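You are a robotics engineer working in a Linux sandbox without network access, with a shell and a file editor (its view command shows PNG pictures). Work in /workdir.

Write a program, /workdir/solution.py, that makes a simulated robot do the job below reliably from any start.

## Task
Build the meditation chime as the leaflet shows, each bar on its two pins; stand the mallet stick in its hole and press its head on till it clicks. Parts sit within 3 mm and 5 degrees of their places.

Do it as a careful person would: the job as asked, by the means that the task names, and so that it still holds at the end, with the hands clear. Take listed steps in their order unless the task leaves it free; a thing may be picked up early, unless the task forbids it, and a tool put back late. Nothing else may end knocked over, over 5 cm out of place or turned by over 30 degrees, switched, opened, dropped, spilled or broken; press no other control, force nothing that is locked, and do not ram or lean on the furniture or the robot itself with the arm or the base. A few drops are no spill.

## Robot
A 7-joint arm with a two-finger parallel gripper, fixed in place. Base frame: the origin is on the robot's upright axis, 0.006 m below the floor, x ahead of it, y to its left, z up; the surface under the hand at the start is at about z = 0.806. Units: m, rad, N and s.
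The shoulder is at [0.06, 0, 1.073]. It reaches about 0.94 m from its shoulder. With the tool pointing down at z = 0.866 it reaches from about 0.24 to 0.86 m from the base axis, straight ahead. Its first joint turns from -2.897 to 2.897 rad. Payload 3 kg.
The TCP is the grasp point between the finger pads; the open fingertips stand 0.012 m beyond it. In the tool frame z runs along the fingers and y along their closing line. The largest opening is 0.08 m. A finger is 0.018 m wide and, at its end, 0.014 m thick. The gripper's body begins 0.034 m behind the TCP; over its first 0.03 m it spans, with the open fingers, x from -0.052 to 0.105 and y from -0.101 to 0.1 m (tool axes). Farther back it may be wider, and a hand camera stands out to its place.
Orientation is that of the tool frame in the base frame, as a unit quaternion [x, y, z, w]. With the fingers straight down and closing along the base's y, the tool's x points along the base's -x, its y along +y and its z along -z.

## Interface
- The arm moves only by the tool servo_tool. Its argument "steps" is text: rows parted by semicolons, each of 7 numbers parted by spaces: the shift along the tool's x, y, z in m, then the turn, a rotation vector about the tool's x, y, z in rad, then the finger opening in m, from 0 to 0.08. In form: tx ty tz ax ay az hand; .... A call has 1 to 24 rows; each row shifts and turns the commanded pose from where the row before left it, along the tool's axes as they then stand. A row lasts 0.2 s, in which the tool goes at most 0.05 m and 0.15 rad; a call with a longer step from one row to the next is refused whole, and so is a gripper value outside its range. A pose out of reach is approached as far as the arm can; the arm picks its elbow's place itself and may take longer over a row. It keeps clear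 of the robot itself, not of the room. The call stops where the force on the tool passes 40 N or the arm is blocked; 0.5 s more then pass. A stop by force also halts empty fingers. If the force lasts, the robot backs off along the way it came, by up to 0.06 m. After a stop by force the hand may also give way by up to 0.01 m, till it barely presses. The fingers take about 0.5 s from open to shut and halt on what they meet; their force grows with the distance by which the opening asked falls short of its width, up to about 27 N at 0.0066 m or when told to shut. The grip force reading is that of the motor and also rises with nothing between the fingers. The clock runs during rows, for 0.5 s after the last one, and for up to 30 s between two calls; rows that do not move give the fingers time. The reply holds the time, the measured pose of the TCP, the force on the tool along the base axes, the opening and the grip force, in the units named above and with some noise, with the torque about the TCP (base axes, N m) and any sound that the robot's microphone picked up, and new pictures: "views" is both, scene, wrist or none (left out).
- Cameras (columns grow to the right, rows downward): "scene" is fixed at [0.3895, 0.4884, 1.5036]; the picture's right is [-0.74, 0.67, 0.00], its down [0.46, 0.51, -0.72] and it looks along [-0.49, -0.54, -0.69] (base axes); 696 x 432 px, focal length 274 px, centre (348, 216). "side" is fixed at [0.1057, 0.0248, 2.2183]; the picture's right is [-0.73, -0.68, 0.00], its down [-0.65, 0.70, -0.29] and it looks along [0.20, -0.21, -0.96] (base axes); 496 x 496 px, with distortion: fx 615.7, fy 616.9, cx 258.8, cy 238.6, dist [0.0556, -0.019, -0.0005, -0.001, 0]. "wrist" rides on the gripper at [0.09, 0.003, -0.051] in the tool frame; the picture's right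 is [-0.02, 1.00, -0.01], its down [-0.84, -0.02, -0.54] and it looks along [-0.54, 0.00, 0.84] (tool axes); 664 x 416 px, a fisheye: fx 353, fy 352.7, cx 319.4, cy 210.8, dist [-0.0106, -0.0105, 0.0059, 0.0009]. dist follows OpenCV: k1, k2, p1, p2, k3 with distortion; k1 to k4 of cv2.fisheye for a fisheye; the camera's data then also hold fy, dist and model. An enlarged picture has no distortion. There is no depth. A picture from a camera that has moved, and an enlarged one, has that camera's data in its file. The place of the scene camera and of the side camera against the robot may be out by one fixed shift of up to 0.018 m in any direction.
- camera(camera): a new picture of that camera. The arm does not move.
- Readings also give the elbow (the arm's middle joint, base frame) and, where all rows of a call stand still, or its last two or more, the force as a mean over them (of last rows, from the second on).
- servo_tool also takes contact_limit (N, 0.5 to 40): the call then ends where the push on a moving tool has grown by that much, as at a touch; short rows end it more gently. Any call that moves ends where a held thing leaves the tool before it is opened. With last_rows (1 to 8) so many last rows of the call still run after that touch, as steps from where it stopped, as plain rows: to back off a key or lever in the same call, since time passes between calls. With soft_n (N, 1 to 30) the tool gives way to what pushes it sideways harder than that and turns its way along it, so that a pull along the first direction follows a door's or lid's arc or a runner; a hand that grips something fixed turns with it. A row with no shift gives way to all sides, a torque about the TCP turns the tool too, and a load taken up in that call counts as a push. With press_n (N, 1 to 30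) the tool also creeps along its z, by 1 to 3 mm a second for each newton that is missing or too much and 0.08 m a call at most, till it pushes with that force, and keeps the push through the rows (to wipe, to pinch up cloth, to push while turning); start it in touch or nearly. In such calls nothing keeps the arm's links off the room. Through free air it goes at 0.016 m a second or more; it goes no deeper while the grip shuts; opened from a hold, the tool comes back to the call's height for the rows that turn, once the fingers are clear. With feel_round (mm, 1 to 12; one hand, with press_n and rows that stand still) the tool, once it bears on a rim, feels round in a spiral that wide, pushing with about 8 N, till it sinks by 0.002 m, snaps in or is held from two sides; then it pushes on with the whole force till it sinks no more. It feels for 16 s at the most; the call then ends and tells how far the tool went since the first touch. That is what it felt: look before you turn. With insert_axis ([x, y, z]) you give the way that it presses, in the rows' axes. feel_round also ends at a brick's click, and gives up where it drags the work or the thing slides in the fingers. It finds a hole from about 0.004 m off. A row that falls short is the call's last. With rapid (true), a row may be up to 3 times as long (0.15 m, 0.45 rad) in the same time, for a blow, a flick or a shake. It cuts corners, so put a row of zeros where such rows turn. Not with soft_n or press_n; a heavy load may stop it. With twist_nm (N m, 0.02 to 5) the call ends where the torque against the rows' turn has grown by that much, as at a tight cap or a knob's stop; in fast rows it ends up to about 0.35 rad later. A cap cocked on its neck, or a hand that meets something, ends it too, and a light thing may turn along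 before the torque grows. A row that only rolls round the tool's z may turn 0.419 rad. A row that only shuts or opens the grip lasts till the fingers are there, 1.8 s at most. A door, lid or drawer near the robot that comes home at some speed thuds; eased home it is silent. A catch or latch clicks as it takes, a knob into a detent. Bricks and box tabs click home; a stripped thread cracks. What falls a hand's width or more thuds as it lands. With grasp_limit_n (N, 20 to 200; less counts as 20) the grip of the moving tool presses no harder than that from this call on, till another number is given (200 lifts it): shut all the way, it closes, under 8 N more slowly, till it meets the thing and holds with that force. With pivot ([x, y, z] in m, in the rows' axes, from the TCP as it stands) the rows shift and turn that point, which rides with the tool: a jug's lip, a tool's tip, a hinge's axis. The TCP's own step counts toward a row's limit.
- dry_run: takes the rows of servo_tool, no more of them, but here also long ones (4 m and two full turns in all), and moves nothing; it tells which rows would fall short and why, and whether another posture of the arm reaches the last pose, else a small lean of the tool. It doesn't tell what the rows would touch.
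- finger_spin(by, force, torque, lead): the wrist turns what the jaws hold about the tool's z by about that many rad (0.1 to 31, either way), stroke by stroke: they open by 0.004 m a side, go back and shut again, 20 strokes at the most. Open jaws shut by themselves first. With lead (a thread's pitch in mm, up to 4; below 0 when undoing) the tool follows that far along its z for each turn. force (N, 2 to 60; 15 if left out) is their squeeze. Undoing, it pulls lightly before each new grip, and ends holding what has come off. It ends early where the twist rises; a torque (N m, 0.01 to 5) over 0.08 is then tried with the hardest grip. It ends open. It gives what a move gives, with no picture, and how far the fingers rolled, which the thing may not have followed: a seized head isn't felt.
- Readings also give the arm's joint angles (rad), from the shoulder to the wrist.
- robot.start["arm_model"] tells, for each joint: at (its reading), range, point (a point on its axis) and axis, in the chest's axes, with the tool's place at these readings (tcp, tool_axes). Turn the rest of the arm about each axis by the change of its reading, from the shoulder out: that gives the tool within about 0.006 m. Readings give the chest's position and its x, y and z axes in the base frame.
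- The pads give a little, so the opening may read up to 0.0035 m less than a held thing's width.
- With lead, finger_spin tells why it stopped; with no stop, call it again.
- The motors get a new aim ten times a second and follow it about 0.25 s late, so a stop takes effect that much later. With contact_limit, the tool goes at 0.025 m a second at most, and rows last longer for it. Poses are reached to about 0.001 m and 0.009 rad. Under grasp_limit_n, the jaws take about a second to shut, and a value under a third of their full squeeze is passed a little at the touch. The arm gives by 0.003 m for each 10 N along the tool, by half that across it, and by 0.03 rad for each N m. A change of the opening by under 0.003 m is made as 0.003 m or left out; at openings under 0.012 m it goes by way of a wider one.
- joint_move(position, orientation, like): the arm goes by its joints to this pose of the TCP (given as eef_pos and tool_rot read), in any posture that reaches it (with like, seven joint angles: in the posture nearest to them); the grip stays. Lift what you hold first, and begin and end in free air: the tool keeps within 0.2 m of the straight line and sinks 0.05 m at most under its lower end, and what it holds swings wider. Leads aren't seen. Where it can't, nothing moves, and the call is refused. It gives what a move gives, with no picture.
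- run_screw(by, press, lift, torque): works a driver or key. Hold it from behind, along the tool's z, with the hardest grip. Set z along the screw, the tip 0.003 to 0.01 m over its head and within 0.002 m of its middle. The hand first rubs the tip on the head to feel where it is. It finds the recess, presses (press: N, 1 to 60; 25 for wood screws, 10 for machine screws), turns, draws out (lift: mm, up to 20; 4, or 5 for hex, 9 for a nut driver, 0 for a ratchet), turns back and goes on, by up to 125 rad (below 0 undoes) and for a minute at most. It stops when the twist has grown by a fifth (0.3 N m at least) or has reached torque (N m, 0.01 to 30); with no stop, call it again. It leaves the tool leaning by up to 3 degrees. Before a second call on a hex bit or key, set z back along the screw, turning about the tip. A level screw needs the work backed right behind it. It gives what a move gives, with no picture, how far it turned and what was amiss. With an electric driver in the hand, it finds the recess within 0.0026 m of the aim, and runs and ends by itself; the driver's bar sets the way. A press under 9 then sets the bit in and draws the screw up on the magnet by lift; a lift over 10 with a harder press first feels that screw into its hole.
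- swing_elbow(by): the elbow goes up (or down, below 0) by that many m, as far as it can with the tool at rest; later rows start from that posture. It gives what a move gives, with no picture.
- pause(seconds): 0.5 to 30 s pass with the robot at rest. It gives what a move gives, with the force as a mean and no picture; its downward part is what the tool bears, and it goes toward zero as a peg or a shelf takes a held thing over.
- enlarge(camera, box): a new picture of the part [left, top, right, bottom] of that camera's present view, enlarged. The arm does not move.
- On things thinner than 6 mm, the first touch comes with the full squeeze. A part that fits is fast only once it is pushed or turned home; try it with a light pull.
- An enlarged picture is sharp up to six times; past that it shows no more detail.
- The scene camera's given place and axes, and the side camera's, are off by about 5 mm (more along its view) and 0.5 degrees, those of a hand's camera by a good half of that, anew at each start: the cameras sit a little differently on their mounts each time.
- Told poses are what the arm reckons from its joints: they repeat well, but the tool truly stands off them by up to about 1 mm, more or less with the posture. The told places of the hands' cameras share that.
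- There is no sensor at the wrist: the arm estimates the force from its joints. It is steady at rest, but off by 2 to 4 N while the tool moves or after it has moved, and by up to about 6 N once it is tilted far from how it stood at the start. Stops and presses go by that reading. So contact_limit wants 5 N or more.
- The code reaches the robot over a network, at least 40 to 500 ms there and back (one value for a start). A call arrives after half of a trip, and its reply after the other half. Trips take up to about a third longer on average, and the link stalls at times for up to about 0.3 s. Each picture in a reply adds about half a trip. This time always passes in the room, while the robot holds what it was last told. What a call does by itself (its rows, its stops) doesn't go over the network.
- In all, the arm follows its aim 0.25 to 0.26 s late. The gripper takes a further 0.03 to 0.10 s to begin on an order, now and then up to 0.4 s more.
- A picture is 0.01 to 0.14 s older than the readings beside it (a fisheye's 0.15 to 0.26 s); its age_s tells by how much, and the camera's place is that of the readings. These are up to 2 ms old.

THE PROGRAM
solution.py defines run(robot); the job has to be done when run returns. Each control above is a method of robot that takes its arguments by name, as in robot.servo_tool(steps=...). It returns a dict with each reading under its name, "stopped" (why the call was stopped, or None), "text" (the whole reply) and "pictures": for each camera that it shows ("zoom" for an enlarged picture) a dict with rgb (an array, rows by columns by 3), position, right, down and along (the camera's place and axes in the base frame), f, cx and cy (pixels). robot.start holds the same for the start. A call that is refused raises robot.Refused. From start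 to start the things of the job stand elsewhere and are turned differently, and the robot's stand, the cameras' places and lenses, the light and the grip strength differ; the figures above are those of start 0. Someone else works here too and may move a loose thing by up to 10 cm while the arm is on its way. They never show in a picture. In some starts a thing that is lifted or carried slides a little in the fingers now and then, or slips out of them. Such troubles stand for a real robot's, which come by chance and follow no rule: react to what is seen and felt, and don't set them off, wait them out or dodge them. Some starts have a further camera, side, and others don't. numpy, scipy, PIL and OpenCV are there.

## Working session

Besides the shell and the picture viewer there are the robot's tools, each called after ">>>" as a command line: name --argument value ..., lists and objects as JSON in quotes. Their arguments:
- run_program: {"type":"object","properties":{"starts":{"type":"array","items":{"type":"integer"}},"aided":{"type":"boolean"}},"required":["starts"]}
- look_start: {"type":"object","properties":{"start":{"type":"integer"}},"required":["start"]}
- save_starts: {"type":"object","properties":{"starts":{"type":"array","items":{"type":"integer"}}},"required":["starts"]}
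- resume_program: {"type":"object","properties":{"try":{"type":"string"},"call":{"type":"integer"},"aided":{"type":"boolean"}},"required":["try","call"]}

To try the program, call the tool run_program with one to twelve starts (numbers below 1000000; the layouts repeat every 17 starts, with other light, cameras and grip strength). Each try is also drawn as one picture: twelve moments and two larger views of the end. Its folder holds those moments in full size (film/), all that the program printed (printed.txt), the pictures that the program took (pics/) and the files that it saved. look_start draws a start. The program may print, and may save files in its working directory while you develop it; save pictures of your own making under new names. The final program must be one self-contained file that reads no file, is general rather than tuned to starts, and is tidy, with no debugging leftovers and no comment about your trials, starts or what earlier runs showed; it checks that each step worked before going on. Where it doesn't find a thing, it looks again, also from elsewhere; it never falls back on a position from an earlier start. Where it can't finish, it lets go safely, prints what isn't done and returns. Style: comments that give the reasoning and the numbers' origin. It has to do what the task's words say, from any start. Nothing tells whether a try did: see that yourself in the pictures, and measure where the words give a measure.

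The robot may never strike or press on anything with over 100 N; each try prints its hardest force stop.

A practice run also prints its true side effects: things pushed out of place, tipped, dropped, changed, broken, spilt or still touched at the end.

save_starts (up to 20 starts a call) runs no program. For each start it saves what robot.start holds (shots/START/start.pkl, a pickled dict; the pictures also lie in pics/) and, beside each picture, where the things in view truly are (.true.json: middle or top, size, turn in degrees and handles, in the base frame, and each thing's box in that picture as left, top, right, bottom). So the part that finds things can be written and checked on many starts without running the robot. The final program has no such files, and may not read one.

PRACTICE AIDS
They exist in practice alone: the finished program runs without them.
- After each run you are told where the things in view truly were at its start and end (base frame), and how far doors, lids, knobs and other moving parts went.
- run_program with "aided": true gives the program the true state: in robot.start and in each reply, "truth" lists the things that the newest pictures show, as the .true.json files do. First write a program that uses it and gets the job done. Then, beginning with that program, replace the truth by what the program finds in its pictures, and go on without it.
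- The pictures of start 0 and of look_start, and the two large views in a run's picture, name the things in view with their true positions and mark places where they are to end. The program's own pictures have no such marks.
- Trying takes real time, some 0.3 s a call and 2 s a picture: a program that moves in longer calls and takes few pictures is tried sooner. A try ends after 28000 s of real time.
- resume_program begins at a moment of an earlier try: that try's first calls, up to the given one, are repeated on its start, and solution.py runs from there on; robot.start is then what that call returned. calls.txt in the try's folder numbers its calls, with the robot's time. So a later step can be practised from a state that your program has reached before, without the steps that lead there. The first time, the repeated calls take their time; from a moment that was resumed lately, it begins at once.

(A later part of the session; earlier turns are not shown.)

```bash
cd /workdir && cat src/20_view.py
```

```text
# ---------------------------------------------------------------------------
# Measuring in the hand camera's pictures
# ---------------------------------------------------------------------------

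def told_pose(picture):
    axes = np.column_stack([picture["right"], picture["down"], picture["along"]])
    return pose(picture["position"], Rotation.from_matrix(axes).as_matrix())


def lookup(image, pixels):
    return cv2.remap(image, np.float32(pixels), None, cv2.INTER_LINEAR, borderMode=cv2.BORDER_REPLICATE)


def square_grid(frame, half, cell):
    steps = np.arange(-half, half, cell)
    return carry(frame, np.stack([*np.meshgrid(steps, steps), np.zeros((len(steps),) * 2)], axis=-1))


class View:
    """An enlarged picture (it has no distortion), with the hand as it then stood."""

    def __init__(self, picture, mount_error, hand):
        self.rgb = np.ascontiguousarray(picture["rgb"], np.uint8)
        # Differences of logarithms are contrasts, alike in light and shade;
        # the offset keeps the grain in dark areas from counting as edges.
        self.log = np.log(self.rgb.astype(np.float32) + 25)
        self.f = picture["f"]
        self.centre = np.array([picture["cx"], picture["cy"]]) - 0.5
        self.told = told_pose(picture)
        self.pose = self.told @ mount_error
        self.hand = hand

    @property
    def eye(self):
        return self.pose[:3, 3]

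    def project(self, points):
        local = (points - self.eye) @ self.pose[:3, :3]
        return local[..., :2] / np.maximum(local[..., 2:], MM) * self.f + self.centre

    def shows(self, points):
        """Which points fall inside the picture and beside the hand, by 15 mrad or more."""
        free = np.zeros(self.rgb.shape[:2], np.uint8)
        free[5:-5, 5:-5] = 1
        for solid in self.hand.solids[:5]:
            hull = cv2.convexHull(np.int32(self.project(carry(self.hand.pose, solid))))
            cv2.fillConvexPoly(free, hull, 0)
            cv2.polylines(free, [hull], True, 0, int(0.03 * self.f))
        pixels = np.clip(np.int32(self.project(points)), 0, np.array(free.shape[::-1]) - 1)
        return free[pixels[..., 1], pixels[..., 0]] > 0

    def on_plane(self, frame, half, cell):
        """The picture laid onto a square in a frame's xy plane, and where it is valid."""
        points = square_grid(frame, half, cell)
        cell_pixels = cell * self.f / np.linalg.norm(frame[:3, 3] - self.eye)
        smooth = cv2.GaussianBlur(self.rgb, (0, 0), max(0.4 * cell_pixels, 0.3))
        return lookup(smooth, self.project(points)), self.shows(points), points


def nearest_edges(view, points, tangents, reach, tint):
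    """For each outline point, the likeliest edge across the outline within about `reach`.

    Gives the direction across, the edge's offset along it, a weight from 0 to 1 and
    the length that a pixel covers there.
    """
    across = unit(np.cross(tangents, points - view.eye))
    along = np.cross(unit(points - view.eye), across)
    pixels = view.project(points)
    per_across, per_along = ((view.project(points + 1e-4 * way) - pixels) / 1e-4 for way in (across, along))
    pixel = 1 / np.linalg.norm(per_across, axis=1)
    reach = np.maximum(reach, 1.2 * pixel)[:, None]
    step = np.maximum(reach / 3, pixel[:, None])
    ticks = np.arange(-10, 11)
    line = pixels[:, None] + (per_across * step)[:, None] * ticks[:, None]
    profile = np.mean([lookup(view.log, line + (per_along * step * k)[:, None]) for k in (-1, -0.5, 0, 0.5, 1)], axis=0)
    contrast = np.linalg.norm((profile[:, 2:] - profile[:, :-2]) @ tint, axis=2)
    before, here, after = contrast[:, :-2], contrast[:, 1:-1], contrast[:, 2:]
    vertex = np.clip(0.5 * (before - after) / np.minimum(before - 2 * here + after, -1e-9), -1, 1)
    offsets = (ticks[2:-2] + vertex) * step
    # Wood grain has contrasts of about 0.1, the parts' outlines of 0.3 and more.
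    strength = (here > before) * (here >= after) * here ** 2 / (here ** 2 + 0.15 ** 2)
    likelihood = strength * np.exp(-0.5 * (offsets / reach) ** 2)
    best = np.arange(len(points)), likelihood.argmax(axis=1)
    return across, offsets[best], likelihood[best] ** 2 / (likelihood.sum(axis=1) + 0.01), pixel


def visible_outline(parts, view, others):
    """The parts' outline where the view can see it, in the first part's frame."""
    outlines = [part.outline(view.eye) for part in parts]
    points, tangents = (np.vstack([outline[k] for outline in outlines]) for k in (0, 1))
    shapes = np.concatenate([outline[2] + 100 * k for k, outline in enumerate(outlines)])
    seen = view.shows(points)
    for part in (*parts, *others):
        seen[seen] = ~part.hides(points[seen], view.eye)
    frame = parts[0].pose
    return carry(inverse(frame), points[seen]), tangents[seen] @ frame[:3, :3], shapes[seen]


def place_parts(parts, new_pose):
    """Put the first part at a pose and take the others along."""
    for part in parts[1:]:
        offset = difference(parts[0].pose, part.pose)
        part.pose = new_pose @ pose(offset[:3], offset[3:])
    parts[0].pose = new_pose


def support(parts, views, others=()):
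    """How much of the outline lies on edges, from 0 to 1; holes and pins count like bodies."""
    shares = []
    for view in views:
        points, tangents, shapes = visible_outline(parts, view, others)
        if len(points) >= 10:
            frame = parts[0].pose
            weight = nearest_edges(view, carry(frame, points), tangents @ frame[:3, :3].T, 0.4 * MM, parts[0].tint)[2]
            shares += [(np.mean(weight[shapes == s] > 0.25), min(np.sum(shapes == s), 40))
                       for s in np.unique(shapes)]
    return float(np.average([s[0] for s in shares], weights=[s[1] for s in shares])) if shares else 0.0


def fit(parts, views, slack, others=(), reaches=(3, 1.5, 0.7, 0.35)):
    """Move the parts, as one body, till their outline lies on the pictures' edges.

    `slack` is how far the first part may be expected to shift (mm) and turn (mrad) along
    its own axes. The search for edges narrows through `reaches` (mm). Gives the support.
    """
    start = parts[0].pose
    # A shaded round thing looks a little thinner or fatter, so its width mustn't set its distance.
    stiffness = 1 / (np.r_[slack, 0.01 if parts[0].turns else 0.2] * MM) ** 2
    for reach in np.array(reaches) * MM:
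        outlines = [(view, *visible_outline(parts, view, others)[:2]) for view in views]
        frame = parts[0].pose
        for _ in range(4):
            matrix, vector = np.diag(stiffness), stiffness * np.r_[difference(frame, start), 0]
            for view, points, tangents in outlines:
                if len(points) < 10:
                    continue
                across, offset, weight, pixel = nearest_edges(
                    view, carry(frame, points), tangents @ frame[:3, :3].T, reach, parts[0].tint)
                across = across @ frame[:3, :3]
                slopes = np.column_stack([across, np.cross(points, across), np.ones(len(points))])
                # Neighbouring points err together: a view counts as 60 free measurements.
                weight = weight * min(1, 60 / len(points)) / ((reach / 3) ** 2 + (pixel / 3) ** 2)
                matrix += slopes.T @ (slopes * weight[:, None])
                vector += slopes.T @ (weight * offset)
            change = np.linalg.solve(matrix, vector)
            frame = frame @ pose(change[:3], change[3:6])
        place_parts(parts, frame)
    return support(parts, views, others)


def fit_from(starts, parts, views, slack, others=(), **options):
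    """Fit from several poses and keep the best; stop early at one that is clearly right."""
    best, best_pose = 0.0, parts[0].pose
    for start in starts:
        place_parts(parts, start)
        found = fit(parts, views, slack, others, **options)
        if found > best + 0.01:
            best, best_pose = found, parts[0].pose
        if best > 0.85:
            break
    place_parts(parts, best_pose)
    return best


def paint_likeness(rgb, paint):
    hue, saturation, value = cv2.split(cv2.cvtColor(np.float32(rgb / 255), cv2.COLOR_RGB2HSV))
    if paint == "white":
        return np.clip((0.4 - saturation) / 0.15, 0, 1) * np.clip((value / np.median(value) - 0.7) / 0.2, 0, 1)
    centre, play, least = paint
    off = np.degrees(wrap(np.radians(hue - centre)))
    return np.exp(-(off / play) ** 4) * np.clip((saturation - least) / 0.2 + 0.5, 0, 1)


def edge_field(rgb, tint=np.eye(3)):
    """Edge directions, squared as complex numbers so that it doesn't matter which side is darker."""
    log = np.log(np.float32(rgb) + 25) @ tint
    slope = (cv2.Sobel(log, -1, 1, 0) + 1j * cv2.Sobel(log, -1, 0, 1)) / 4
    return (slope ** 2).sum(axis=2) / ((abs(slope) ** 2).sum(axis=2) + 0.2 ** 2)


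def peaks(score, places, count):
    """Indices of the best scores that are at least 14 mm apart."""
    for _ in range(count):
        best = np.unravel_index(score.argmax(), score.shape)
        yield best
        score = np.where(np.linalg.norm(places - places[best], axis=2) < 14 * MM, -1, score)


def search(part, view, middle, half, lying=np.eye(4), cell=2 * MM, count=3):
    """The likeliest (score, pose) of a part whose origin is about level with `middle`.

    The outline from above is matched, in every turn, against the picture laid onto that level.
    """
    rgb, valid, places = view.on_plane(pose(middle), half, cell)
    edges = valid * edge_field(rgb, part.tint)
    paint = valid * paint_likeness(rgb, part.paint) if part.paint else None
    if part.paint and paint.sum() * cell ** 2 < (12 * MM) ** 2:
        return []

    model = copy.copy(part)
    model.pose = lying
    points, tangents, _ = model.outline(10 * UP)
    seen = ~model.hides(points, 10 * UP)
    points, normals = points[seen] @ (1, 1j, 0) / cell, unit(tangents[seen, :2]) @ (1j, -1)

    size = fft.next_fast_len(len(rgb) + int(abs(points).max()))

    def spectrum(at, values):
        stencil = np.zeros((size, size), np.complex64)
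        np.add.at(stencil, (np.int32(at.imag.round()) % size, np.int32(at.real.round()) % size), values)
        return fft.fft2(stencil).conj() / len(at)

    edges = fft.fft2(np.complex64(edges), (size, size))
    paint = fft.fft2(np.complex64(paint), (size, size)) if part.paint else None
    turns = part.turns if lying[2, 2] > 0.9 else 1
    angles = np.arange(0, 2 * np.pi / turns, 1.6 / abs(points).max()) if turns else [0.0]
    score, turn = np.full(valid.shape, -1.0), np.zeros(valid.shape)
    for angle in angles:
        spin = np.exp(1j * angle)
        match = edges * spectrum(points * spin, (normals * spin) ** 2)
        if part.paint:
            # The paint has to fill the outline, and to end soon outside it.
            inner = np.r_[points * 0.85, points * 0.4]
            outer = points * (1 + 4 / abs(points.real).max()) + 1j * points.imag * 0.8 * (turns > 0)
            match = match / 2 + paint * (spectrum(inner * spin, 1) - spectrum(outer * spin, 0.7)) / 2
        match = fft.ifft2(match).real[:len(rgb), :len(rgb)]
        turn[match > score] = angle
        score = np.maximum(score, match)
    return [(score[best], pose(places[best], (0, 0, turn[best])) @ lying) for best in peaks(score, places, count)]


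def search_upright(views, middle, half, mm):
    """The likeliest (score, pose) of the stick standing on the level of `middle`.

    It has no outline from above, so its two sides are looked up in the pictures themselves.
    """
    feet = square_grid(pose(middle), half, 2 * MM)
    tops = feet + UP * STICK_LENGTH * mm
    heights = np.arange(HOLDER_HEIGHT + 6, STICK_LENGTH, 10)
    score = np.zeros(feet.shape[:2])
    for view in views:
        smooth = cv2.GaussianBlur(view.rgb, (0, 0), 1)
        edges = edge_field(smooth)
        edges, grey = np.float32(np.dstack([edges.real, edges.imag])), np.log(np.float32(smooth).mean(axis=2) + 25)
        across = unit(np.cross(UP, feet - view.eye))
        normal = -(unit(view.project(tops) - view.project(feet)) @ (1, -1j)) ** 2
        shades = []
        for height in heights:
            axis = feet + UP * height * mm
            radius = (SLEEVE_RADIUS if height < SLEEVE_LENGTH else SHAFT_RADIUS) * mm
            sides = [(lookup(edges, view.project(axis + side * radius * across)) @ (1, 1j) * normal).real
                     for side in (-1, 1)]
            score += np.minimum(*sides) * view.shows(axis) / len(heights)
            shades.append(lookup(grey, view.project(axis)))
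        # The black sleeve has to be darker than all of the wooden shaft.
        shades = np.array(shades)
        step = shades[heights > SLEEVE_LENGTH + 10].min(axis=0) - shades[heights < SLEEVE_LENGTH - 10].max(axis=0)
        score += np.clip(step, 0, 0.5) * view.shows(feet + UP * SLEEVE_LENGTH * mm)
    return [(score[best] / len(views), pose(tops[best])) for best in peaks(score, feet, 3)]


def stereo_points(first, second, middle, half):
    """Points on whatever stands on the bench, from two views side by side.

    Laid onto the bench's plane, the two pictures differ only by a shift along their
    baseline, which grows with a thing's height.
    """
    cell = 1.25 * MM
    frame = pose(middle, (0, 0, heading(second.eye - first.eye)))
    (left, left_valid, places), (right, right_valid, _) = (v.on_plane(frame, half, cell) for v in (first, second))
    right = np.uint8(np.clip(right * (left[left_valid].mean(0) / right[right_valid].mean(0)), 0, 255))
    matcher = cv2.StereoSGBM_create(-4, 80, 5, P1=300, P2=2400, disp12MaxDiff=1, uniquenessRatio=12,
                                    speckleWindowSize=400, speckleRange=1, mode=cv2.STEREO_SGBM_MODE_HH)
    pad = ((0, 0), (80, 4), (0, 0))
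    shift = matcher.compute(np.pad(left, pad), np.pad(right, pad))[:, 80:-4] / 16
    rows, columns = np.indices(shift.shape)
    left_valid, right_valid = (cv2.erode(np.uint8(v), np.ones((7, 7))) > 0 for v in (left_valid, right_valid))
    good = left_valid & right_valid[rows, np.clip(columns - np.int32(shift), 0, len(left) - 1)] & (shift > 0)
    good[1::2] = good[:, 1::2] = False
    share = shift[good] * cell / (shift[good] * cell + np.linalg.norm(second.eye - first.eye))
    return places[good] + (first.eye - places[good]) * share[:, None]
```

```bash
cd /workdir && cat src/50_bench.py src/60_grasp.py dev/hook.py dev/ed.py dev/replay.py
```

```text
# ---------------------------------------------------------------------------
# What lies where, and how the hand gets about without touching it
# ---------------------------------------------------------------------------

class Setback(Exception):
    """A step didn't work out."""


# How far a pose may be off before a fit: three shifts in mm, three turns in mrad.
ANYWHERE = (20, 20, 20, 100, 100, 100)
ON_THE_LEVEL = (5, 5, 1, 2, 2, 30)

# A right fit has 0.8 to 1 of its outline on edges, less in shade; a wrong one about 0.4.
SEEN = 0.6


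class Bench:
    def __init__(self, robot):
        self.arm = Arm(robot)
        self.camera = Camera(self.arm)
        self.base = make_base()
        self.bridges = [make_bridge(), make_bridge()]
        self.bars = [make_bar(number, colour) for number, colour in enumerate(BAR_PAINTS)]
        self.stick, self.head = make_stick(), make_head()
        self.parts = [self.base, *self.bridges, *self.bars, self.stick, self.head]
        self.built = [self.base]
        self.held, self.in_hand = None, None    # the part in the fingers, and its pose there
        self.last_seen = {}                     # where lost parts were last
        self.snags = []                         # grasp poses that turned out to be blocked
        self.mm = MM                            # one model millimetre at this kit's size
        self.level = BENCH_GUESS
        self.clutter = np.zeros((0, 3))         # points on tall things that aren't parts

    def others(self, *parts):
        return [part for part in self.parts if part.pose is not None and part not in parts]

    # -- getting about --

    def obstacles(self, *without):
        return np.vstack([self.clutter] + [part.skin() for part in self.others(*without)])

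    def room(self, tools, points):
        """The least distance of the hand and its load from the points, over some tool poses."""
        hand = make_hand(WIDE, np.eye(4))
        movers = [(hand, hand.pose)] + [(self.held, self.in_hand)] * (self.held is not None)
        return min(part.distance(points, tool @ offset).min(initial=1) for tool in tools for part, offset in movers)

    def move(self, *targets, **options):
        """Move the arm and keep track of its load; False if it was stopped."""
        arrived = self.arm.move(*targets, **options)
        self.track_load()
        return arrived

    def track_load(self):
        if self.held:
            self.held.pose = self.arm.tool @ self.in_hand
            # The thinnest part is 8 mm thick, and the opening reads 3.5 mm short at most.
            if self.arm.gap < 3.5 * MM:
                lost, self.held = self.held, None
                self.lose(lost)
                raise Setback(f"the {lost.name} slipped out of the fingers")

    def travel(self, target):
        """Go up, across and down, no higher than it takes to clear everything by 15 mm."""
        self.arm.raise_elbow()
        ends, points = (self.arm.aim, target), self.obstacles(self.held)
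        for height in max(end[2, 3] for end in ends) + np.arange(0, 0.25, 0.025):
            way = [self.arm.drawn_in(raised(end, height - end[2, 3])) for end in ends]
            if self.room(self.arm.between(*way, 0.02, 0.15), points) > 15 * MM:
                break
        note("travel at", (height - self.level) * 1000)  #dev
        if not self.move(*way, target):
            raise Setback("the arm was stopped on its way")
        if self.arm.is_off_aim():
            note("off aim", difference(self.arm.aim, self.arm.tool) * 1000)  #dev
            self.arm.aim = self.arm.tool
            self.move(target)

    def stand_over(self, point, height, turn=0.0, pitch=0.25):
        """Aim the camera at a point, as nearly from the given side and slant as there is room."""
        points = self.obstacles(self.held)
        for yaw, slant in itertools.product((turn, turn / 2, 0), (0, 0.15, 0.3, 0.45, 0.6)):
            tool = self.camera.stance(point, height, self.arm.bearing(point) + yaw, pitch - slant)
            if self.arm.spare_reach(tool) > 0.02 and self.room([tool], points) > 20 * MM:
                self.travel(tool)
                return True
        return False

    def three_views(self):
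        """Views from here, from 5 cm aside and from 5 cm farther in or out."""
        polar = self.arm.to_polar(self.arm.aim)
        views = [self.camera.view()]
        for change in ((0, 0.05 / polar[0]), (np.copysign(0.05, 0.3 - polar[0]), 0)):
            place = self.arm.from_polar(polar + np.pad(change, (0, 5)))[:3, 3]
            self.move(pose(place, self.arm.aim[:3, :3]))
            views.append(self.camera.view())
        return views

    # -- the base, the kit's size and the camera's mount --

    def resize(self, factor):
        self.mm *= factor
        for part in self.parts:
            part.resize(self.mm / MM)

    def sight_base(self, view, middle, half):
        """Find the base in one view. A kit of another size looks nearer or farther there."""
        starts = [pose((found[:3, 3] - view.eye) * farther) @ found
                  for _, found in search(self.base, view, middle, half, cell=4 * MM)
                  for farther in (0, -0.04, 0.04, -0.08)]
        self.base.pose = starts[0]
        return fit_from(starts, [self.base], [view], (20, 20, 30, 15, 15, 60), reaches=(8, 4, 2, 1, 0.4))

    def find_base(self):
        """Look round from the start's height, which is clear of everything on the bench."""
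        height = max(self.arm.tool[2, 3], self.level + 0.33)
        for bearing in (0.2, -0.5, 0.9, -1.2, 1.6, -1.9):
            self.travel(self.arm.from_polar(np.r_[0.38, bearing, height, -self.arm.mid_twist, 0, 0, 0]))
            middle = np.r_[self.arm.tool[:2, 3], self.level + BASE_HEIGHT * self.mm]
            for _, found in search(self.base, self.camera.wide_view(), middle, 0.55, cell=4 * MM, count=1):
                if self.stand_over(found[:3, 3], 0.36):
                    view = self.camera.view()
                    seen = self.sight_base(view, found[:3, 3], 0.3)
                    note("base", _, seen)  #dev
                    if seen > 0.7:
                        return view
                    self.base.pose = None
        raise Setback("the base wasn't found")

    def calibrate(self):
        """Find the base's pose, its size and the mount error that agree with views from all sides."""
        sightings = [(self.find_base(), self.base.pose)]
        self.agree(sightings)
        for turn, pitch, height in ((-1.6, -0.1, 0.24), (-0.5, 0.55, 0.3), (0.3, -0.15, 0.23),
                                    (1.5, 0.45, 0.3), (3.0, 0.0, 0.25)):
            known = self.base.pose
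            if self.stand_over(known[:3, 3], height, turn, pitch):
                view = self.camera.view()
                seen = self.sight_base(view, known[:3, 3], 0.26)
                note("calibration view", seen)  #dev
                if seen > 0.7:
                    sightings.append((view, self.base.pose))
            self.base.pose = known
            self.agree(sightings)
        if len(sightings) < 3:
            raise Setback("the base couldn't be measured")
        self.touch_base()

    def touch_base(self):
        """The views tell least how far up the fingers the camera sits; a touch on the base tells that."""
        spot = carry(self.base.pose, (0, 40 * self.mm, 0))
        touch = backed(tool_pose(spot, self.arm.bearing(spot)), FINGERTIP)
        self.arm.opening = 0
        self.travel(raised(touch, 0.015))
        if not self.move(raised(touch, -6 * MM), step=0.002, contact_limit=TOUCH):
            note("touch base", (self.arm.tool - touch)[:3, 3] * 1000, self.arm.force)  #dev
            self.arm.press(5, 1.6)
            error = np.clip(self.arm.tool[2, 3] - touch[2, 3], -3 * MM, 3 * MM)
            note("touch base", error * 1000, self.arm.force)  #dev
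            camera = self.camera
            camera.mount_error = pose(-error * camera.mount[2, :3]) @ camera.mount_error
            self.base.pose, self.level = raised(self.base.pose, error), self.level + error
        self.move(raised(touch, 0.03))
        note("after press", difference(self.arm.aim, self.arm.tool) * 1000)  #dev
        self.arm.opening = WIDE

    def agree(self, sightings):
        start = pose(self.base.place, (0, 0, heading(self.base.pose[:3, 0])))
        corners = self.base.solids[0][:4] * 0.8

        def misfit(x):
            base, size, mount_error = start @ pose(x[:3], (0, 0, x[3])), 1 + x[4], pose(x[5:8], x[8:])
            # The mount is good to 3 mm and 5 mrad, the guessed height to 10 mm, a view to 0.3 mm.
            errors = [x[5:8] / (3 * MM), x[8:] / 0.005,
                      [(base[2, 3] - BASE_HEIGHT * self.mm * size - BENCH_GUESS) / (10 * MM)]]
            for view, seen_at in sightings:
                seen = carry(inverse(view.pose) @ seen_at, corners)
                reckoned = carry(inverse(view.told @ mount_error) @ base, corners * size)
                errors.append(np.cross(unit(seen), reckoned).ravel() / (0.3 * MM * size))
            return np.concatenate(errors)

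        x = least_squares(misfit, np.zeros(11), x_scale=MM, loss="soft_l1", f_scale=2).x
        self.base.pose = start @ pose(x[:3], (0, 0, x[3]))
        self.camera.mount_error = pose(x[5:8], x[8:])
        self.resize(1 + x[4])
        # A sighting of the resized base lies as much farther along its line of sight.
        sightings[:] = [(view, pose((at[:3, 3] - view.eye) * x[4]) @ at) for view, at in sightings]
        self.level = self.base.place[2] - BASE_HEIGHT * self.mm
        note("agree", len(sightings), "size", self.mm * 1e6, "level", self.level * 1000, "mount", x[5:] * 1000, "base", self.base.place * 1000)  #dev

    # -- the loose parts --

    def stations(self):
        """Places to look at: the parts are laid out up to 0.45 m beside the base and 0.3 m behind it."""
        behind = np.sign((self.base.place - self.arm.shoulder) @ self.base.pose[:3, 1])
        return [carry(self.base.pose, (x, y * behind, -BASE_HEIGHT * self.mm))
                for x, y in ((0.33, 0.0), (0.2, 0.17), (-0.05, 0.19), (-0.3, 0.2), (-0.33, -0.02))]

    def survey(self):
        self.calibrate()
        looks = [(station, self.three_views()) for station in self.stations() if self.stand_over(station, 0.36)]
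        for part in (*self.bars, *self.bridges, self.stick, self.head):
            self.spot(part, looks, self.as_laid_out(part))
        self.map_clutter(looks)

    def map_clutter(self, looks):
        clouds = [self.clutter]
        for station, (first, *partners) in looks:
            one, other = (stereo_points(first, partner, station, 0.32) for partner in partners)
            # Wood grain makes false points along one baseline, but not the same along both.
            if len(one) and len(other):
                clouds.append(one[cKDTree(other).query(one)[0] < 4 * MM])
        cloud = np.unique((np.vstack(clouds) / (4 * MM)).round(), axis=0) * 4 * MM
        # The hand's body passes over anything lower than the fingers are long.
        cloud = cloud[cloud[:, 2] > self.level + 30 * MM]
        for part in self.others():
            cloud = cloud[part.distance(cloud) > 20 * MM]
        # A surface has some 25 points within 12 mm of each; stray points have few.
        self.clutter = cloud[cKDTree(cloud).query(cloud, 12)[0][:, -1] < 12 * MM] if len(cloud) else cloud

    def as_laid_out(self, part):
        """The height of a part's origin over the bench, and its attitude, in the unpacked kit."""
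        if part in self.bars:
            heights = [RAIL_HEIGHT + BAR_THICKNESS]
        elif part in self.bridges:
            heights = [BOARD_HEIGHT + BRIDGE_HEIGHT]
        elif part is self.stick:
            heights = [BOARD_HEIGHT / 2]
        else:
            heights = [BOARD_HEIGHT / 2 + HEAD_FLAT]
        return [(height * self.mm, np.eye(4)) for height in heights]

    def lose(self, part):
        self.last_seen[part], part.pose = part.place, None

    def seek(self, part):
        """Look for a lost part round where it was last, then all over the bench."""
        last = np.r_[self.last_seen.get(part, self.base.place)[:2], self.level]
        self.arm.opening = WIDE
        for station in (last, *sorted(self.stations(), key=lambda station: np.linalg.norm(station - last))):
            if self.stand_over(station, 0.3) and self.spot(part, [(station, self.three_views())], self.as_laid_out(part)):
                return
        raise Setback(f"the {part.name} wasn't found")

    def matches(self, part, looks, rests):
        for (station, views), (height, lying) in itertools.product(looks, rests):
            middle = np.r_[station[:2], self.level + height]
            if part is self.stick and lying[2, 2] > 0.9:
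                found = search_upright(views, middle, 0.2, self.mm)
            else:
                found = search(part, views[0], middle, 0.28, lying, count=3 if part.turns else 8)
            yield from ((score, at, views) for score, at in found)

    def spot(self, part, looks, rests):
        """Set the part's pose to its best match in the looks; False if none is good enough."""
        others, kept = self.others(part), part.pose
        matches = [match for match in self.matches(part, looks, rests)
                   if all(other.distance(match[1][None, :3, 3])[0] > 4 * MM for other in others)]
        # Score and support add up to 1.4 or more for the right thing, to about 1 for look-alikes.
        best, best_pose = 1.2, kept
        for score, part.pose, views in sorted(matches, key=lambda match: -match[0])[:5]:
            seen = fit([part], views, (10, 10, 8, 20, 20, 100), others)
            note("   ", part.name, score, seen, carry(inverse(self.base.pose), part.place) * 1000)  #dev
            if seen > SEEN and score + seen > best:
                best, best_pose = score + seen, part.pose
        part.pose = best_pose
        note("spotted", part.name, best, best_pose is not kept and truth_error(part))  #dev
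        return best_pose is not kept


# ---------------------------------------------------------------------------
# Choosing a grasp
# ---------------------------------------------------------------------------

# `hold` is the tool's pose in the part's frame; `cost` is about mm off the ideal grasp.
Grasp = collections.namedtuple("Grasp", "cost hold width opening")


def by_fingertips(tip, yaw, pitch=0.0, roll=0.0):
    """The tool pose with the middle between the fingertips at a point."""
    return backed(tool_pose(tip, yaw, pitch) @ pose(turn=(roll, 0, 0)), FINGERTIP)


def fingertips(opening):
    """The outer corners of the fingertips in the tool frame."""
    return plate(-9, 9, -opening / 2 / MM - 14.3, opening / 2 / MM + 14.3, 12) * MM


def off_the_floor(tool, opening, floor):
    """The tool pose, raised if a fingertip would come within 1.5 mm of the floor."""
    return raised(tool, max(0, floor + 1.5 * MM - carry(tool, fingertips(opening))[:, 2].min()))


def beam_grasps(part, depth):
    """Across a bar or a bridge, best at the middle, where its weight doesn't turn it."""
    length, width, _ = np.ptp(part.corners, axis=0)
    floor = part.corners[:, 2].min()
    # Both pads must still meet the part when the hand is rolled: a bar is too thin for much.
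    rolls = np.array([0, 1, -1, 2, -2]) * -floor / width / 6.5
    # The spare opening, and how far off the middle: a finger may have to pass close to one side.
    plays = ((14, 0), (8, 0), (5, 0), (10, 3), (10, -3), (10, 4), (10, -4))
    for along, yaw, pitch, roll, (play, aside) in itertools.product(
            (0, 0.125, -0.125, 0.25, -0.25, 0.38, -0.38), (0, np.pi), (0, 0.15, -0.15, 0.3, -0.3), rolls, plays):
        opening = width + play * MM + abs(roll) * depth
        hold = off_the_floor(by_fingertips((along * length, aside * MM, -depth), yaw, pitch, roll), opening, floor)
        cost = abs(along) * length / MM / 4 + 30 * abs(pitch) + 45 * abs(roll) + 12 / (play / 2 - abs(aside))
        yield Grasp(cost, hold, width, opening)


def stick_grasps(mm):
    """By the top end, which then still ends 20 mm short of the palm."""
    for yaw, pitch in itertools.product(np.arange(12) * np.pi / 6, (0, 0.2, -0.2, 0.4, -0.4)):
        yield Grasp(40 * abs(pitch), by_fingertips((0, 0, -26 * MM), yaw, pitch), 2 * SHAFT_RADIUS * mm, 0.04)


def head_grasps(mm):
    """With the ball's centre in the pads' groove, 8 mm from their tips."""
    width = 2 * HEAD_RADIUS * mm
    for yaw, pitch, play in itertools.product(np.arange(24) * np.pi / 12, np.arange(-4, 6) * 0.1, (16, 8)):
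        hold = backed(by_fingertips((0, 0, 0), yaw, pitch), -8 * MM)
        hold = off_the_floor(hold, width + play * MM, -HEAD_FLAT * mm)
        yield Grasp(30 * abs(pitch) + 16 / play, hold, width, width + play * MM)


class Planner:
    """Weighs tool poses by the room for the hand there and by the arm's reach."""

    def __init__(self, bench, part):
        self.bench, self.arm = bench, bench.arm
        self.skins = np.vstack([other.skin() for other in bench.others(part)])
        self.body = make_hand(0, None, fingers=False)
        self.fingers = functools.lru_cache(None)(lambda opening: make_hand(opening, None, body=False))

    def strain(self, tool):
        """The cost of a nearly straight arm, which is inexact, and of turning the wrist far."""
        spare = self.arm.spare_reach(tool)
        turn = self.arm.to_polar(tool)[3] - self.arm.to_polar(self.arm.aim)[3]
        return np.inf if spare < 0 else max(0, 30 - spare / MM) / 2 + abs(turn) / 4

    def crowding(self, tool, opening):
        """The cost of coming close to things, here and on the last 4 cm of the way in."""
        def shortfall(part, points, wanted):
            gap = min(part.distance(points, backed(tool, back)).min(initial=1) for back in (0, 0.04)) / MM
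            return max(0, wanted - gap) * 12 / wanted + 3 * max(0, -gap)

        skins = self.skins[np.linalg.norm(self.skins[:, :2] - tool[:2, 3], axis=1) < 0.17]
        close = skins[np.linalg.norm(skins - tool[:3, 3], axis=1) < 0.07]
        lowest = carry(tool, self.body.corners)[:, 2].min()
        # Modelled parts are known to 1 or 2 mm, the clutter's points to 5 mm or so.
        return (shortfall(self.fingers(opening), close, 2) + shortfall(self.body, skins[skins[:, 2] > lowest - 0.01], 6)
                + shortfall(self.fingers(opening), self.bench.clutter, 8) + shortfall(self.body, self.bench.clutter, 14)
                + 3 * max(0, RAIL_HEIGHT + HOLDER_HEIGHT / 2 - (lowest - self.bench.level) / MM))

    def cost(self, tool, opening):
        return self.strain(tool) + self.crowding(tool, opening)

    def best(self, part, grasps):
        """The cheapest grasp, and the pose that the part needs for it: its own, or one a little aside."""
        options = [(grasp.cost, part.pose, grasp) for grasp in grasps]
        for aside in (-15, -10, -6, 6, 10, 15) * bool(part.turns):
            moved = part.pose @ pose((0, aside * MM, 0))
            options += [(grasp.cost + 6 + abs(aside) / 4, moved, grasp) for grasp in grasps if grasp.cost < 2]
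        least, best = np.inf, None
        for cost, at, grasp in sorted(options, key=lambda option: option[0]):
            if cost >= least:
                break
            tool = at @ grasp.hold
            cost += self.strain(tool)
            if cost < least:
                cost += self.crowding(tool, grasp.opening)
                # A grasp like one that was blocked before is likely to be blocked again.
                likeness = [np.linalg.norm(difference(snag, tool) * (50, 50, 50, 3, 3, 1)) for snag in self.bench.snags]
                cost += 8 * np.sum(np.exp(-np.square(likeness)))
            if cost < least:
                least, best = cost, (at, grasp)
        if best is None:
            raise Setback(f"the {part.name} is out of reach")
        note("plan", least, best[1].cost, best[1].hold[:3, 3] * 1000, self.arm.to_polar(best[0] @ best[1].hold)[3:] * 57.3, best[1].opening * 1000, best[0] is not part.pose and "DRAG" or "")  #dev
        return best



# ---- dev hook ----
import pickle, time, traceback, os
_LOG=[]; _CALLS=[]; _TRUTH={}; _STATE={'n':0,'pic':0,'t':0}
def _fmt(x):
    if isinstance(x,(float,np.floating)): return f'{x:.2f}'
    if isinstance(x,np.ndarray): return '['+' '.join(f'{v:.1f}' for v in x.ravel())+']'
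    return str(x)
def note(*a):
    _LOG.append(f"c{_STATE['n']} p{_STATE['pic']} t{_STATE['t']:.0f} "+' '.join(_fmt(x) for x in a))
def truth_error(part):
    T=_STATE.get('truth_all')
    if not T: return ''
    key={'bridge':'pin bridge','stick':'mallet stick','head':'mallet head','base':'chime base'}.get(part.name,'chime bar')
    c=carry(part.pose,(part.corners.min(0)+part.corners.max(0))/2)
    L=[c-t['centre'] for t in T if t['name']==key and 'centre' in t]
    return 'truth err '+_fmt(min(L,key=np.linalg.norm)*1000) if L else ''
class _Spy:
    def __init__(s,robot): s.r=robot; s.start=robot.start; s.Refused=robot.Refused; _STATE['truth_all']=list(robot.start.get('truth',[]))
    def __getattr__(s,name):
        def call(**kw):
            try: r=getattr(s.r,name)(**kw)
            except s.Refused as e:
                note('REFUSED',name,e); _CALLS.append((name,kw,str(e))); raise
            _STATE['n']+=1; _STATE['t']=r.get('time',_STATE['t'])
            if r.get('pictures'): _STATE['pic']+=1
            if r.get('truth'): _STATE['truth_all']=(list(r['truth'])+_STATE['truth_all'])[:400]
            q=dict(r); q['pictures']={k:{a:b for a,b in v.items() if a!='rgb'} for k,v in (r.get('pictures') or {}).items()}
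            _CALLS.append((name,kw,q))
            extra={k:v for k,v in r.items() if k not in ('stopped','text','time','eef_pos','tool_rot','force','moment','finger_gap','finger_force','joint angles','elbow','chest position','chest axes','pictures','truth','taken') and 'mean' not in k and 'joints allow' not in k and 'times;' not in k and 'stopped in' not in k and 'stops so' not in k}
            if (extra and name!='swing_elbow') or (r.get('stopped') and 'as was asked' not in r['stopped']): note('  >',name,r.get('stopped'),extra,r.get('force'),r.get('finger_gap'))
            return r
        return call
_run=run
def run(robot):
    t0=time.process_time()
    try: _run(_Spy(robot))
    except Exception:
        note(traceback.format_exc()); print(traceback.format_exc()[-120:])
    note('cpu',time.process_time()-t0)
    if not os.environ.get('REPLAY'):
        open('log.txt','w').write('\n'.join(_LOG)+'\n')
        st=dict(robot.start); st['pictures']={k:v for k,v in st['pictures'].items() if k=='wrist'}
        pickle.dump((st,_CALLS),open('calls.pkl','wb'))
def sub(p,*pairs):
    p='/workdir/src/'+p; s=open(p).read()
    for a,b in zip(pairs[::2],pairs[1::2]):
        assert a in s,(p,a); s=s.replace(a,b)
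    open(p,'w').write(s)
def between(p,a,b,new):
    p='/workdir/src/'+p; s=open(p).read(); i=s.index(a); j=s.index(b,i+1) if b else len(s)
    open(p,'w').write(s[:i]+new+s[j:])
"""usage: exec this after setting RUN (folder) and SRC (program). Gives Replay robot + helpers."""
import json,glob,sys,time,os,pickle
os.environ['REPLAY']='1'
import numpy as np, cv2
np.set_printoptions(precision=2,suppress=True,linewidth=170)
class End(BaseException): pass
class Replay:
    class Refused(Exception): pass
    def __init__(s,run,stop=10**9):
        s.start,s.C=pickle.load(open(run+'/calls.pkl','rb')); s.F=sorted(glob.glob(run+'/pics/*zoom.png'),key=lambda f:int(os.path.basename(f).split('_')[0])); s.i=s.k=0; s.stop=stop
    def __getattr__(s,name):
        def call(**kw):
            if s.i>=min(len(s.C),s.stop): raise End('end')
            n,k,r=s.C[s.i]; s.i+=1
            if n!=name: raise End(f'diverged at {s.i}: {n} vs {name}')
            if isinstance(r,str): raise s.Refused(r)
            if 'zoom' in r['pictures']: r['pictures']['zoom']['rgb']=cv2.imread(s.F[s.k])[...,::-1].copy(); s.k+=1
            return r
        return call
```

```bash
cd /workdir && for s in 1 3 12; do echo "#### $s"; W=130 ./L 010_start$s "== stick" "== head" | head -42; done
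```

```text
#### 1
p83 ===== stick
p83 plan 0.05 0 [-0.0 -0.0 -14.0] [-52.0 0.4 -0.6 0.0] 40.00 
p84 refit stick 0.90 [-1.9 -0.4 1.3 14.8 -25.0 -2.9] T[0.4 1.1 3.6]
p84 plan 0.00 0 [-0.0 -0.0 -14.0] [-52.2 1.3 -2.1 0.0] 40.00 
p85 refit stick 0.86 [-6.0 -3.9 4.7 17.9 -28.7 4.2] T[-3.5 -1.5 8.2]
p85 at grasp [-0.4 -0.5 -0.1 3.7 1.8 1.1] [-1.3 3.2 1.0] 40.00
p85 gripped 7.30 8.50 42.10 [-1.0 3.0 1.5]
p86 refit stick 0.65 [0.1 0.8 2.5 -25.7 41.5 -0.0] T[-6.4 -1.9 11.0]
p86 slid? 0.78
p86 in hand [-6.4 0.8 -13.5] [-81.4 2.0 -996.7]
p86 chime 0.96 [-0.7 0.5 -0.2 -0.2 -0.4 0.1] T[-0.2 1.6 2.1]
p87 refit stick 0.82 [-0.2 -0.4 1.5 -4.2 1.5 -0.0] T[-4.4 -1.0 10.1]
p87 in hand [-6.1 0.6 -15.0] [-84.8 4.9 -996.4]
p87 chime 0.94 [-0.0 -0.1 0.1 -0.1 0.2 -0.1] T[-0.3 1.5 2.2]
p87 move ended row 3: touch [-0.1 -0.1 -4.8 5.0 -1.6 -2.8] [-2.6 2.1 0.0]
p87 move ended row 4: touch [-3.9 0.4 -44.3 2.2 -2.5 -2.5] [-1.1 1.9 0.4]
p87 lowered [-0.1 0.2 35.1 -4.4 -2.2 2.3] 0.00 [-1.1 1.9 0.4]
p88 refit stick 0.81 [-0.2 -0.7 0.6 -2.7 7.1 -0.0] T[-4.6 -1.0 9.8]
p88 in hand [-5.6 0.1 -15.7] [-92.3 3.6 -995.7]
p88 chime 0.95 [0.0 -0.1 0.1 -0.1 0.4 0.1] T[-0.3 1.5 2.3]
p88 on seat? stick [-0.1 -1.2 35.7] [0.0 0.5] 0.00
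p88   > servo_tool None {'heard': 'thud'} [-0.1, 3.8, -1.8] 0.02
p89 chime 0.97 [0.0 0.2 0.1 -0.8 0.1 -0.4] T[-0.1 1.6 2.4]
p91 refit stick 0.28 [2.5 -4.1 4.7 31.4 10.0 -0.6] T[-3.4 -2.4 -21.2]
p91 SETBACK the stick isn't where it was
p94     stick 0.49 0.28 [50.4 11.0 127.2]
p94     stick 0.48 0.20 [161.0 5.2 120.8]
p94     stick 0.46 0.27 [48.5 -4.9 122.4]
p94 spotted stick 1.20 False
p97     stick 0.51 0.44 [424.4 120.8 117.5]
p97     stick 0.48 0.42 [340.9 132.8 118.1]
p97     stick 0.45 0.28 [423.0 -50.5 125.6]
p97 spotted stick 1.20 False
p100     stick 0.56 0.36 [219.8 361.5 125.3]
p100     stick 0.52 0.61 [131.4 366.4 127.9]
p100     stick 0.51 0.32 [154.1 0.6 110.6]
p100 spotted stick 1.20 False
p103     stick 0.45 0.32 [-117.8 368.2 108.6]
p103     stick 0.43 0.30 [-89.7 59.3 135.5]
p103     stick 0.42 0.22 [-131.4 -15.8 121.2]
p103 spotted stick 1.20 False
p103 off aim [1.4 1.7 2.7 5.6 -0.3 -1.0]
#### 3
p91 ===== stick
p91 plan 0.01 0 [-0.0 -0.0 -14.0] [-55.3 0.2 -0.2 0.0] 40.00 
p92 refit stick 0.87 [1.0 1.4 2.9 7.1 -11.1 13.5] T[1.3 1.2 4.4]
p92 plan 0.00 0 [-0.0 -0.0 -14.0] [-54.6 0.7 -0.8 0.0] 40.00 
p93 refit stick 0.91 [-9.6 -6.4 5.1 37.2 -56.1 1.6] T[-4.0 -2.9 9.5]
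p93 at grasp [-0.4 -0.5 -0.6 -3.4 -2.6 -4.5] [-1.2 0.6 -0.4] 39.40
p93 gripped 6.70 7.83 25.50 [-1.3 0.6 -0.2]
p94 refit stick 0.86 [0.6 -0.4 -1.3 -17.8 40.3 -0.0] T[-4.4 -4.3 8.5]
p94 in hand [-0.1 -0.6 -11.9] [-46.3 -5.0 -998.9]
p94 chime 0.97 [-0.2 0.6 0.4 0.2 0.7 1.0] T[-0.3 0.4 2.7]
p95 refit stick 0.77 [1.4 0.7 4.4 -15.8 24.5 0.0] T[-5.0 -4.8 12.9]
p95 slid? 0.91
p95 in hand [0.8 -0.8 -6.8] [13.7 -10.1 -999.9]
p95 chime 0.95 [-0.1 -0.2 -0.2 0.1 1.9 0.8] T[-0.5 0.3 2.5]
p95 move ended row 4: touch [-1.2 0.6 -41.8 -0.0 -6.7 -2.7] [-0.5 -0.2 0.7]
p95 lowered [0.9 0.3 27.8 4.0 -2.6 2.7] 0.00 [-0.5 -0.2 0.7]
p96 refit stick 0.91 [2.4 1.5 0.5 -25.3 36.2 -0.0] T[-1.7 -0.8 3.6]
p96 in hand [-2.1 -0.7 -7.4] [-30.2 -6.4 -999.5]
p96 chime 0.96 [-0.0 -0.0 0.0 -0.2 0.2 0.3] T[-0.5 0.3 2.5]
p96 on seat? stick [0.2 0.8 28.4] [-0.1 2.3] 0.00
p97 chime 0.97 [-0.3 -0.0 -0.4 -0.2 -1.0 -2.4] T[-0.8 0.6 2.1]
p99 refit stick 0.50 [-1.9 -3.4 4.9 25.3 -20.2 14.3] T[-4.4 -2.5 -19.2]
p99 SETBACK the stick isn't where it was
p102     stick 0.48 0.38 [51.8 -7.2 121.2]
p102     stick 0.42 0.48 [47.5 14.2 113.0]
p102     stick 0.42 0.36 [11.4 21.8 116.7]
p102 spotted stick 1.20 False
p105     stick 0.49 0.53 [151.6 341.9 124.8]
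p105     stick 0.49 0.59 [93.4 337.0 115.7]
p105     stick 0.43 0.44 [346.2 120.9 120.3]
p105 spotted stick 1.20 False
p108     stick 0.54 0.48 [351.8 116.4 117.9]
p108     stick 0.51 0.35 [447.2 -67.5 117.1]
p108     stick 0.50 0.27 [431.3 -60.6 126.1]
p108 spotted stick 1.20 False
p111     stick 0.45 0.29 [137.2 145.4 124.1]
p111     stick 0.41 0.32 [-160.1 312.4 111.6]
p111     stick 0.40 0.54 [-10.5 -26.0 120.4]
p111 spotted stick 1.20 False
p114     stick 0.50 0.48 [-431.1 -145.7 101.2]
p114     stick 0.48 0.33 [-432.7 -56.0 118.4]
p114     stick 0.47 0.41 [-436.9 -71.0 106.0]
#### 12
p87 ===== stick
p87 plan 0.03 0 [-0.0 -0.0 -14.0] [-17.5 0.1 0.3 -0.0] 40.00 
p88 refit stick 0.90 [0.8 3.1 -6.0 -11.4 1.5 -0.5] T[1.0 2.3 -7.3]
p88 plan 0.00 0 [-0.0 -0.0 -14.0] [-17.6 -0.5 0.3 0.0] 40.00 
p89 refit stick 0.93 [-1.3 -2.8 5.0 9.1 -4.2 11.7] T[0.1 0.3 -2.3]
p89 at grasp [0.2 -0.5 -0.0 2.4 2.1 -2.7] [0.6 0.7 1.1] 39.90
p89 gripped 7.70 7.77 28.00 [0.3 0.8 1.0]
p90 refit stick 0.99 [1.6 3.1 -1.1 -16.8 11.5 0.0] T[1.3 2.0 -2.8]
p90 in hand [-3.7 0.1 -12.6] [-19.3 -1.7 -999.8]
p90 chime 0.98 [0.2 0.0 0.1 -0.3 -0.1 0.7] T[-0.1 -0.7 1.7]
p91 refit stick 0.97 [1.0 1.7 -0.8 -11.9 5.9 0.0] T[1.3 3.5 -3.6]
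p91 in hand [-5.7 0.1 -11.8] [-32.5 -0.9 -999.5]
p91 chime 0.98 [0.0 0.0 -0.0 0.2 1.2 0.2] T[-0.0 -0.7 1.6]
p91 move ended row 7: touch [-1.7 -0.2 -35.7 -3.4 6.6 -4.8] [-0.2 1.2 2.2]
p91 lowered [0.5 0.5 21.7 -4.1 6.0 4.9] 0.00 [-0.2 1.2 2.2]
p92 refit stick 0.95 [-0.3 0.0 -2.5 20.5 -10.2 0.0] T[2.3 4.7 -6.2]
p92 in hand [-5.5 0.4 -9.3] [-9.7 -2.2 -1000.0]
p92 chime 0.99 [-0.0 -0.0 0.0 0.6 0.6 0.1] T[-0.1 -0.7 1.6]
p92 on seat? stick [-0.4 1.7 19.3] [0.2 -0.9] 0.00
p93 chime 0.98 [-0.3 0.5 0.1 -0.5 -0.3 -1.1] T[-0.1 -0.1 1.7]
p95 refit stick 0.41 [-2.2 -2.2 0.2 20.1 -26.7 11.1] T[0.9 3.2 -25.1]
p95 SETBACK the stick isn't where it was
p98     stick 0.51 0.38 [12.8 29.8 107.7]
p98     stick 0.49 0.29 [15.6 3.7 113.2]
p98     stick 0.47 0.37 [-61.0 30.6 113.3]
p98 spotted stick 1.20 False
p101     stick 0.58 0.48 [137.6 0.7 110.9]
p101     stick 0.52 0.36 [124.6 324.4 128.5]
p101     stick 0.52 0.34 [178.3 311.3 115.7]
p101 spotted stick 1.20 False
p104     stick 0.48 0.35 [428.5 -126.5 108.2]
p104     stick 0.47 0.50 [423.1 -112.4 121.6]
p104     stick 0.44 0.41 [116.9 22.7 118.6]
p104 spotted stick 1.20 False
p107     stick 0.47 0.35 [-25.9 331.8 121.5]
p107     stick 0.46 0.49 [13.8 343.5 88.8]
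p107     stick 0.44 0.19 [-117.1 10.7 107.5]
p107 spotted stick 1.20 False
p110     stick 0.46 0.25 [-417.5 20.9 109.8]
p110     stick 0.45 0.19 [-428.9 11.0 105.1]
p110     stick 0.44 0.27 [-435.0 -14.3 109.3]
p110 spotted stick 1.20 False
```

```bash
cd /workdir && python3 p.py 010_start3 3 0.7 92-97 && cp v/a.png v/a3.png && python3 p.py 010_start12 3 0.7 88-93 && cp v/a.png v/a12.png; cat p.py dev/t3.py dev/off.py
```

```text
"""p.py run ncols scale picnumbers... (1-based zoom index as in log 'pN'); N:x,y,w crops"""
import sys,glob,os,cv2,numpy as np
run=glob.glob('/workdir/runs/'+sys.argv[1])[0]; n=int(sys.argv[2]); S=int(664*float(sys.argv[3]))
ims=[]
for a in sys.argv[4:]:
    if '_' in a: run=glob.glob('/workdir/runs/'+a)[0]; continue
    F=sorted(glob.glob(run+'/pics/*zoom.png'),key=lambda f:int(os.path.basename(f).split('_')[0]))
    k,_,c=a.partition(':')
    for kk in (range(int(k.split('-')[0]),int(k.split('-')[1])+1) if '-' in k else [int(k)]):
        im=cv2.imread(F[kk-1])
        if c: x,y,w=map(int,c.split(',')); im=im[y:y+w,x:x+w]
        im=cv2.resize(im,(S,S),interpolation=cv2.INTER_AREA if im.shape[0]>S else cv2.INTER_CUBIC); cv2.putText(im,str(kk),(4,18),0,0.6,(0,255,255),2); ims.append(im)
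while len(ims)%n: ims.append(ims[0]*0)
cv2.imwrite('/workdir/v/a.png',np.vstack([np.hstack(ims[i:i+n]) for i in range(0,len(ims),n)]))
exec(open('dev/replay.py').read()); exec(open('solution.py').read())
ims=[]
for st in (0,6,13,21):
    _LOG.clear(); r=Replay(f'runs/007_start{st}'); b=Bench(_Spy(r))
    # feed pictures only
    def enlarge(box,r=r,b=b):
        while r.C[r.i][0]!='enlarge': b.arm.read(r.C[r.i][2]); r.i+=1
        return Camera.enlarge(b.camera,box)
    b.camera.enlarge=enlarge; b.travel=lambda t:None; b.move=lambda *a:True
    t0=time.time(); b.survey(); print(st,time.time()-t0,*[l.split(' ',3)[3] for l in _LOG if 'stick' in l or 'head' in l],sep=' |')
    pickle.dump((b.clutter,b.level,b.mm,[p.pose for p in b.parts]),open(f'v/world{st}.pkl','wb'))
    P=carry(inverse(b.base.pose),b.obstacles()); im=np.zeros((180,300),'f4'); i=np.int32(140-P[:,1]/0.0042); j=np.int32(P[:,0]/0.0042+150); ok=(i>=0)&(i<180)&(j>=0)&(j<300)
    np.maximum.at(im,(i[ok],j[ok]),P[ok,2]+0.036); ims.append(cv2.applyColorMap(np.uint8(np.clip(im/0.2,0,1)*255),cv2.COLORMAP_TURBO))
cv2.imwrite('v/a.png',cv2.resize(np.vstack([np.hstack(ims[:2]),np.hstack(ims[2:])]),None,fx=2,fy=2,interpolation=0))
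import json,glob,sys,time,os
for f in sorted(glob.glob('/workdir/src/[0-3]*.py')): exec(compile(open(f).read(),f,'exec'))
np.set_printoptions(precision=2,suppress=True,linewidth=170)
def pic(f):
    d=json.load(open(f[:-4]+'.json')); d['rgb']=cv2.imread(f)[...,::-1].copy(); return d
def draw(view,parts,others=()):
    im=view.rgb[...,::-1].copy()
    for p in parts:
        if p.pose is None: continue
        P,T,_=visible_outline([p],view,[o for o in (*parts,*others) if o is not p and o.pose is not None])
        if not len(P): continue
        P=carry(p.pose,P); w=nearest_edges(view,P,T@p.pose[:3,:3].T,0.4*MM)[2]
        for q,ww in zip(view.project(P),w): cv2.circle(im,(int(q[0]*16),int(q[1]*16)),12,(0,255,0) if ww>0.25 else (255,0,255),-1,cv2.LINE_AA,4)
    return im
def sheet(ims,n,out,sc=1):
    ims=[cv2.resize(i,None,fx=sc,fy=sc,interpolation=cv2.INTER_AREA) for i in ims]
    while len(ims)%n: ims.append(ims[0]*0)
    cv2.imwrite(out,np.vstack([np.hstack(ims[i:i+n]) for i in range(0,len(ims),n)]))
```

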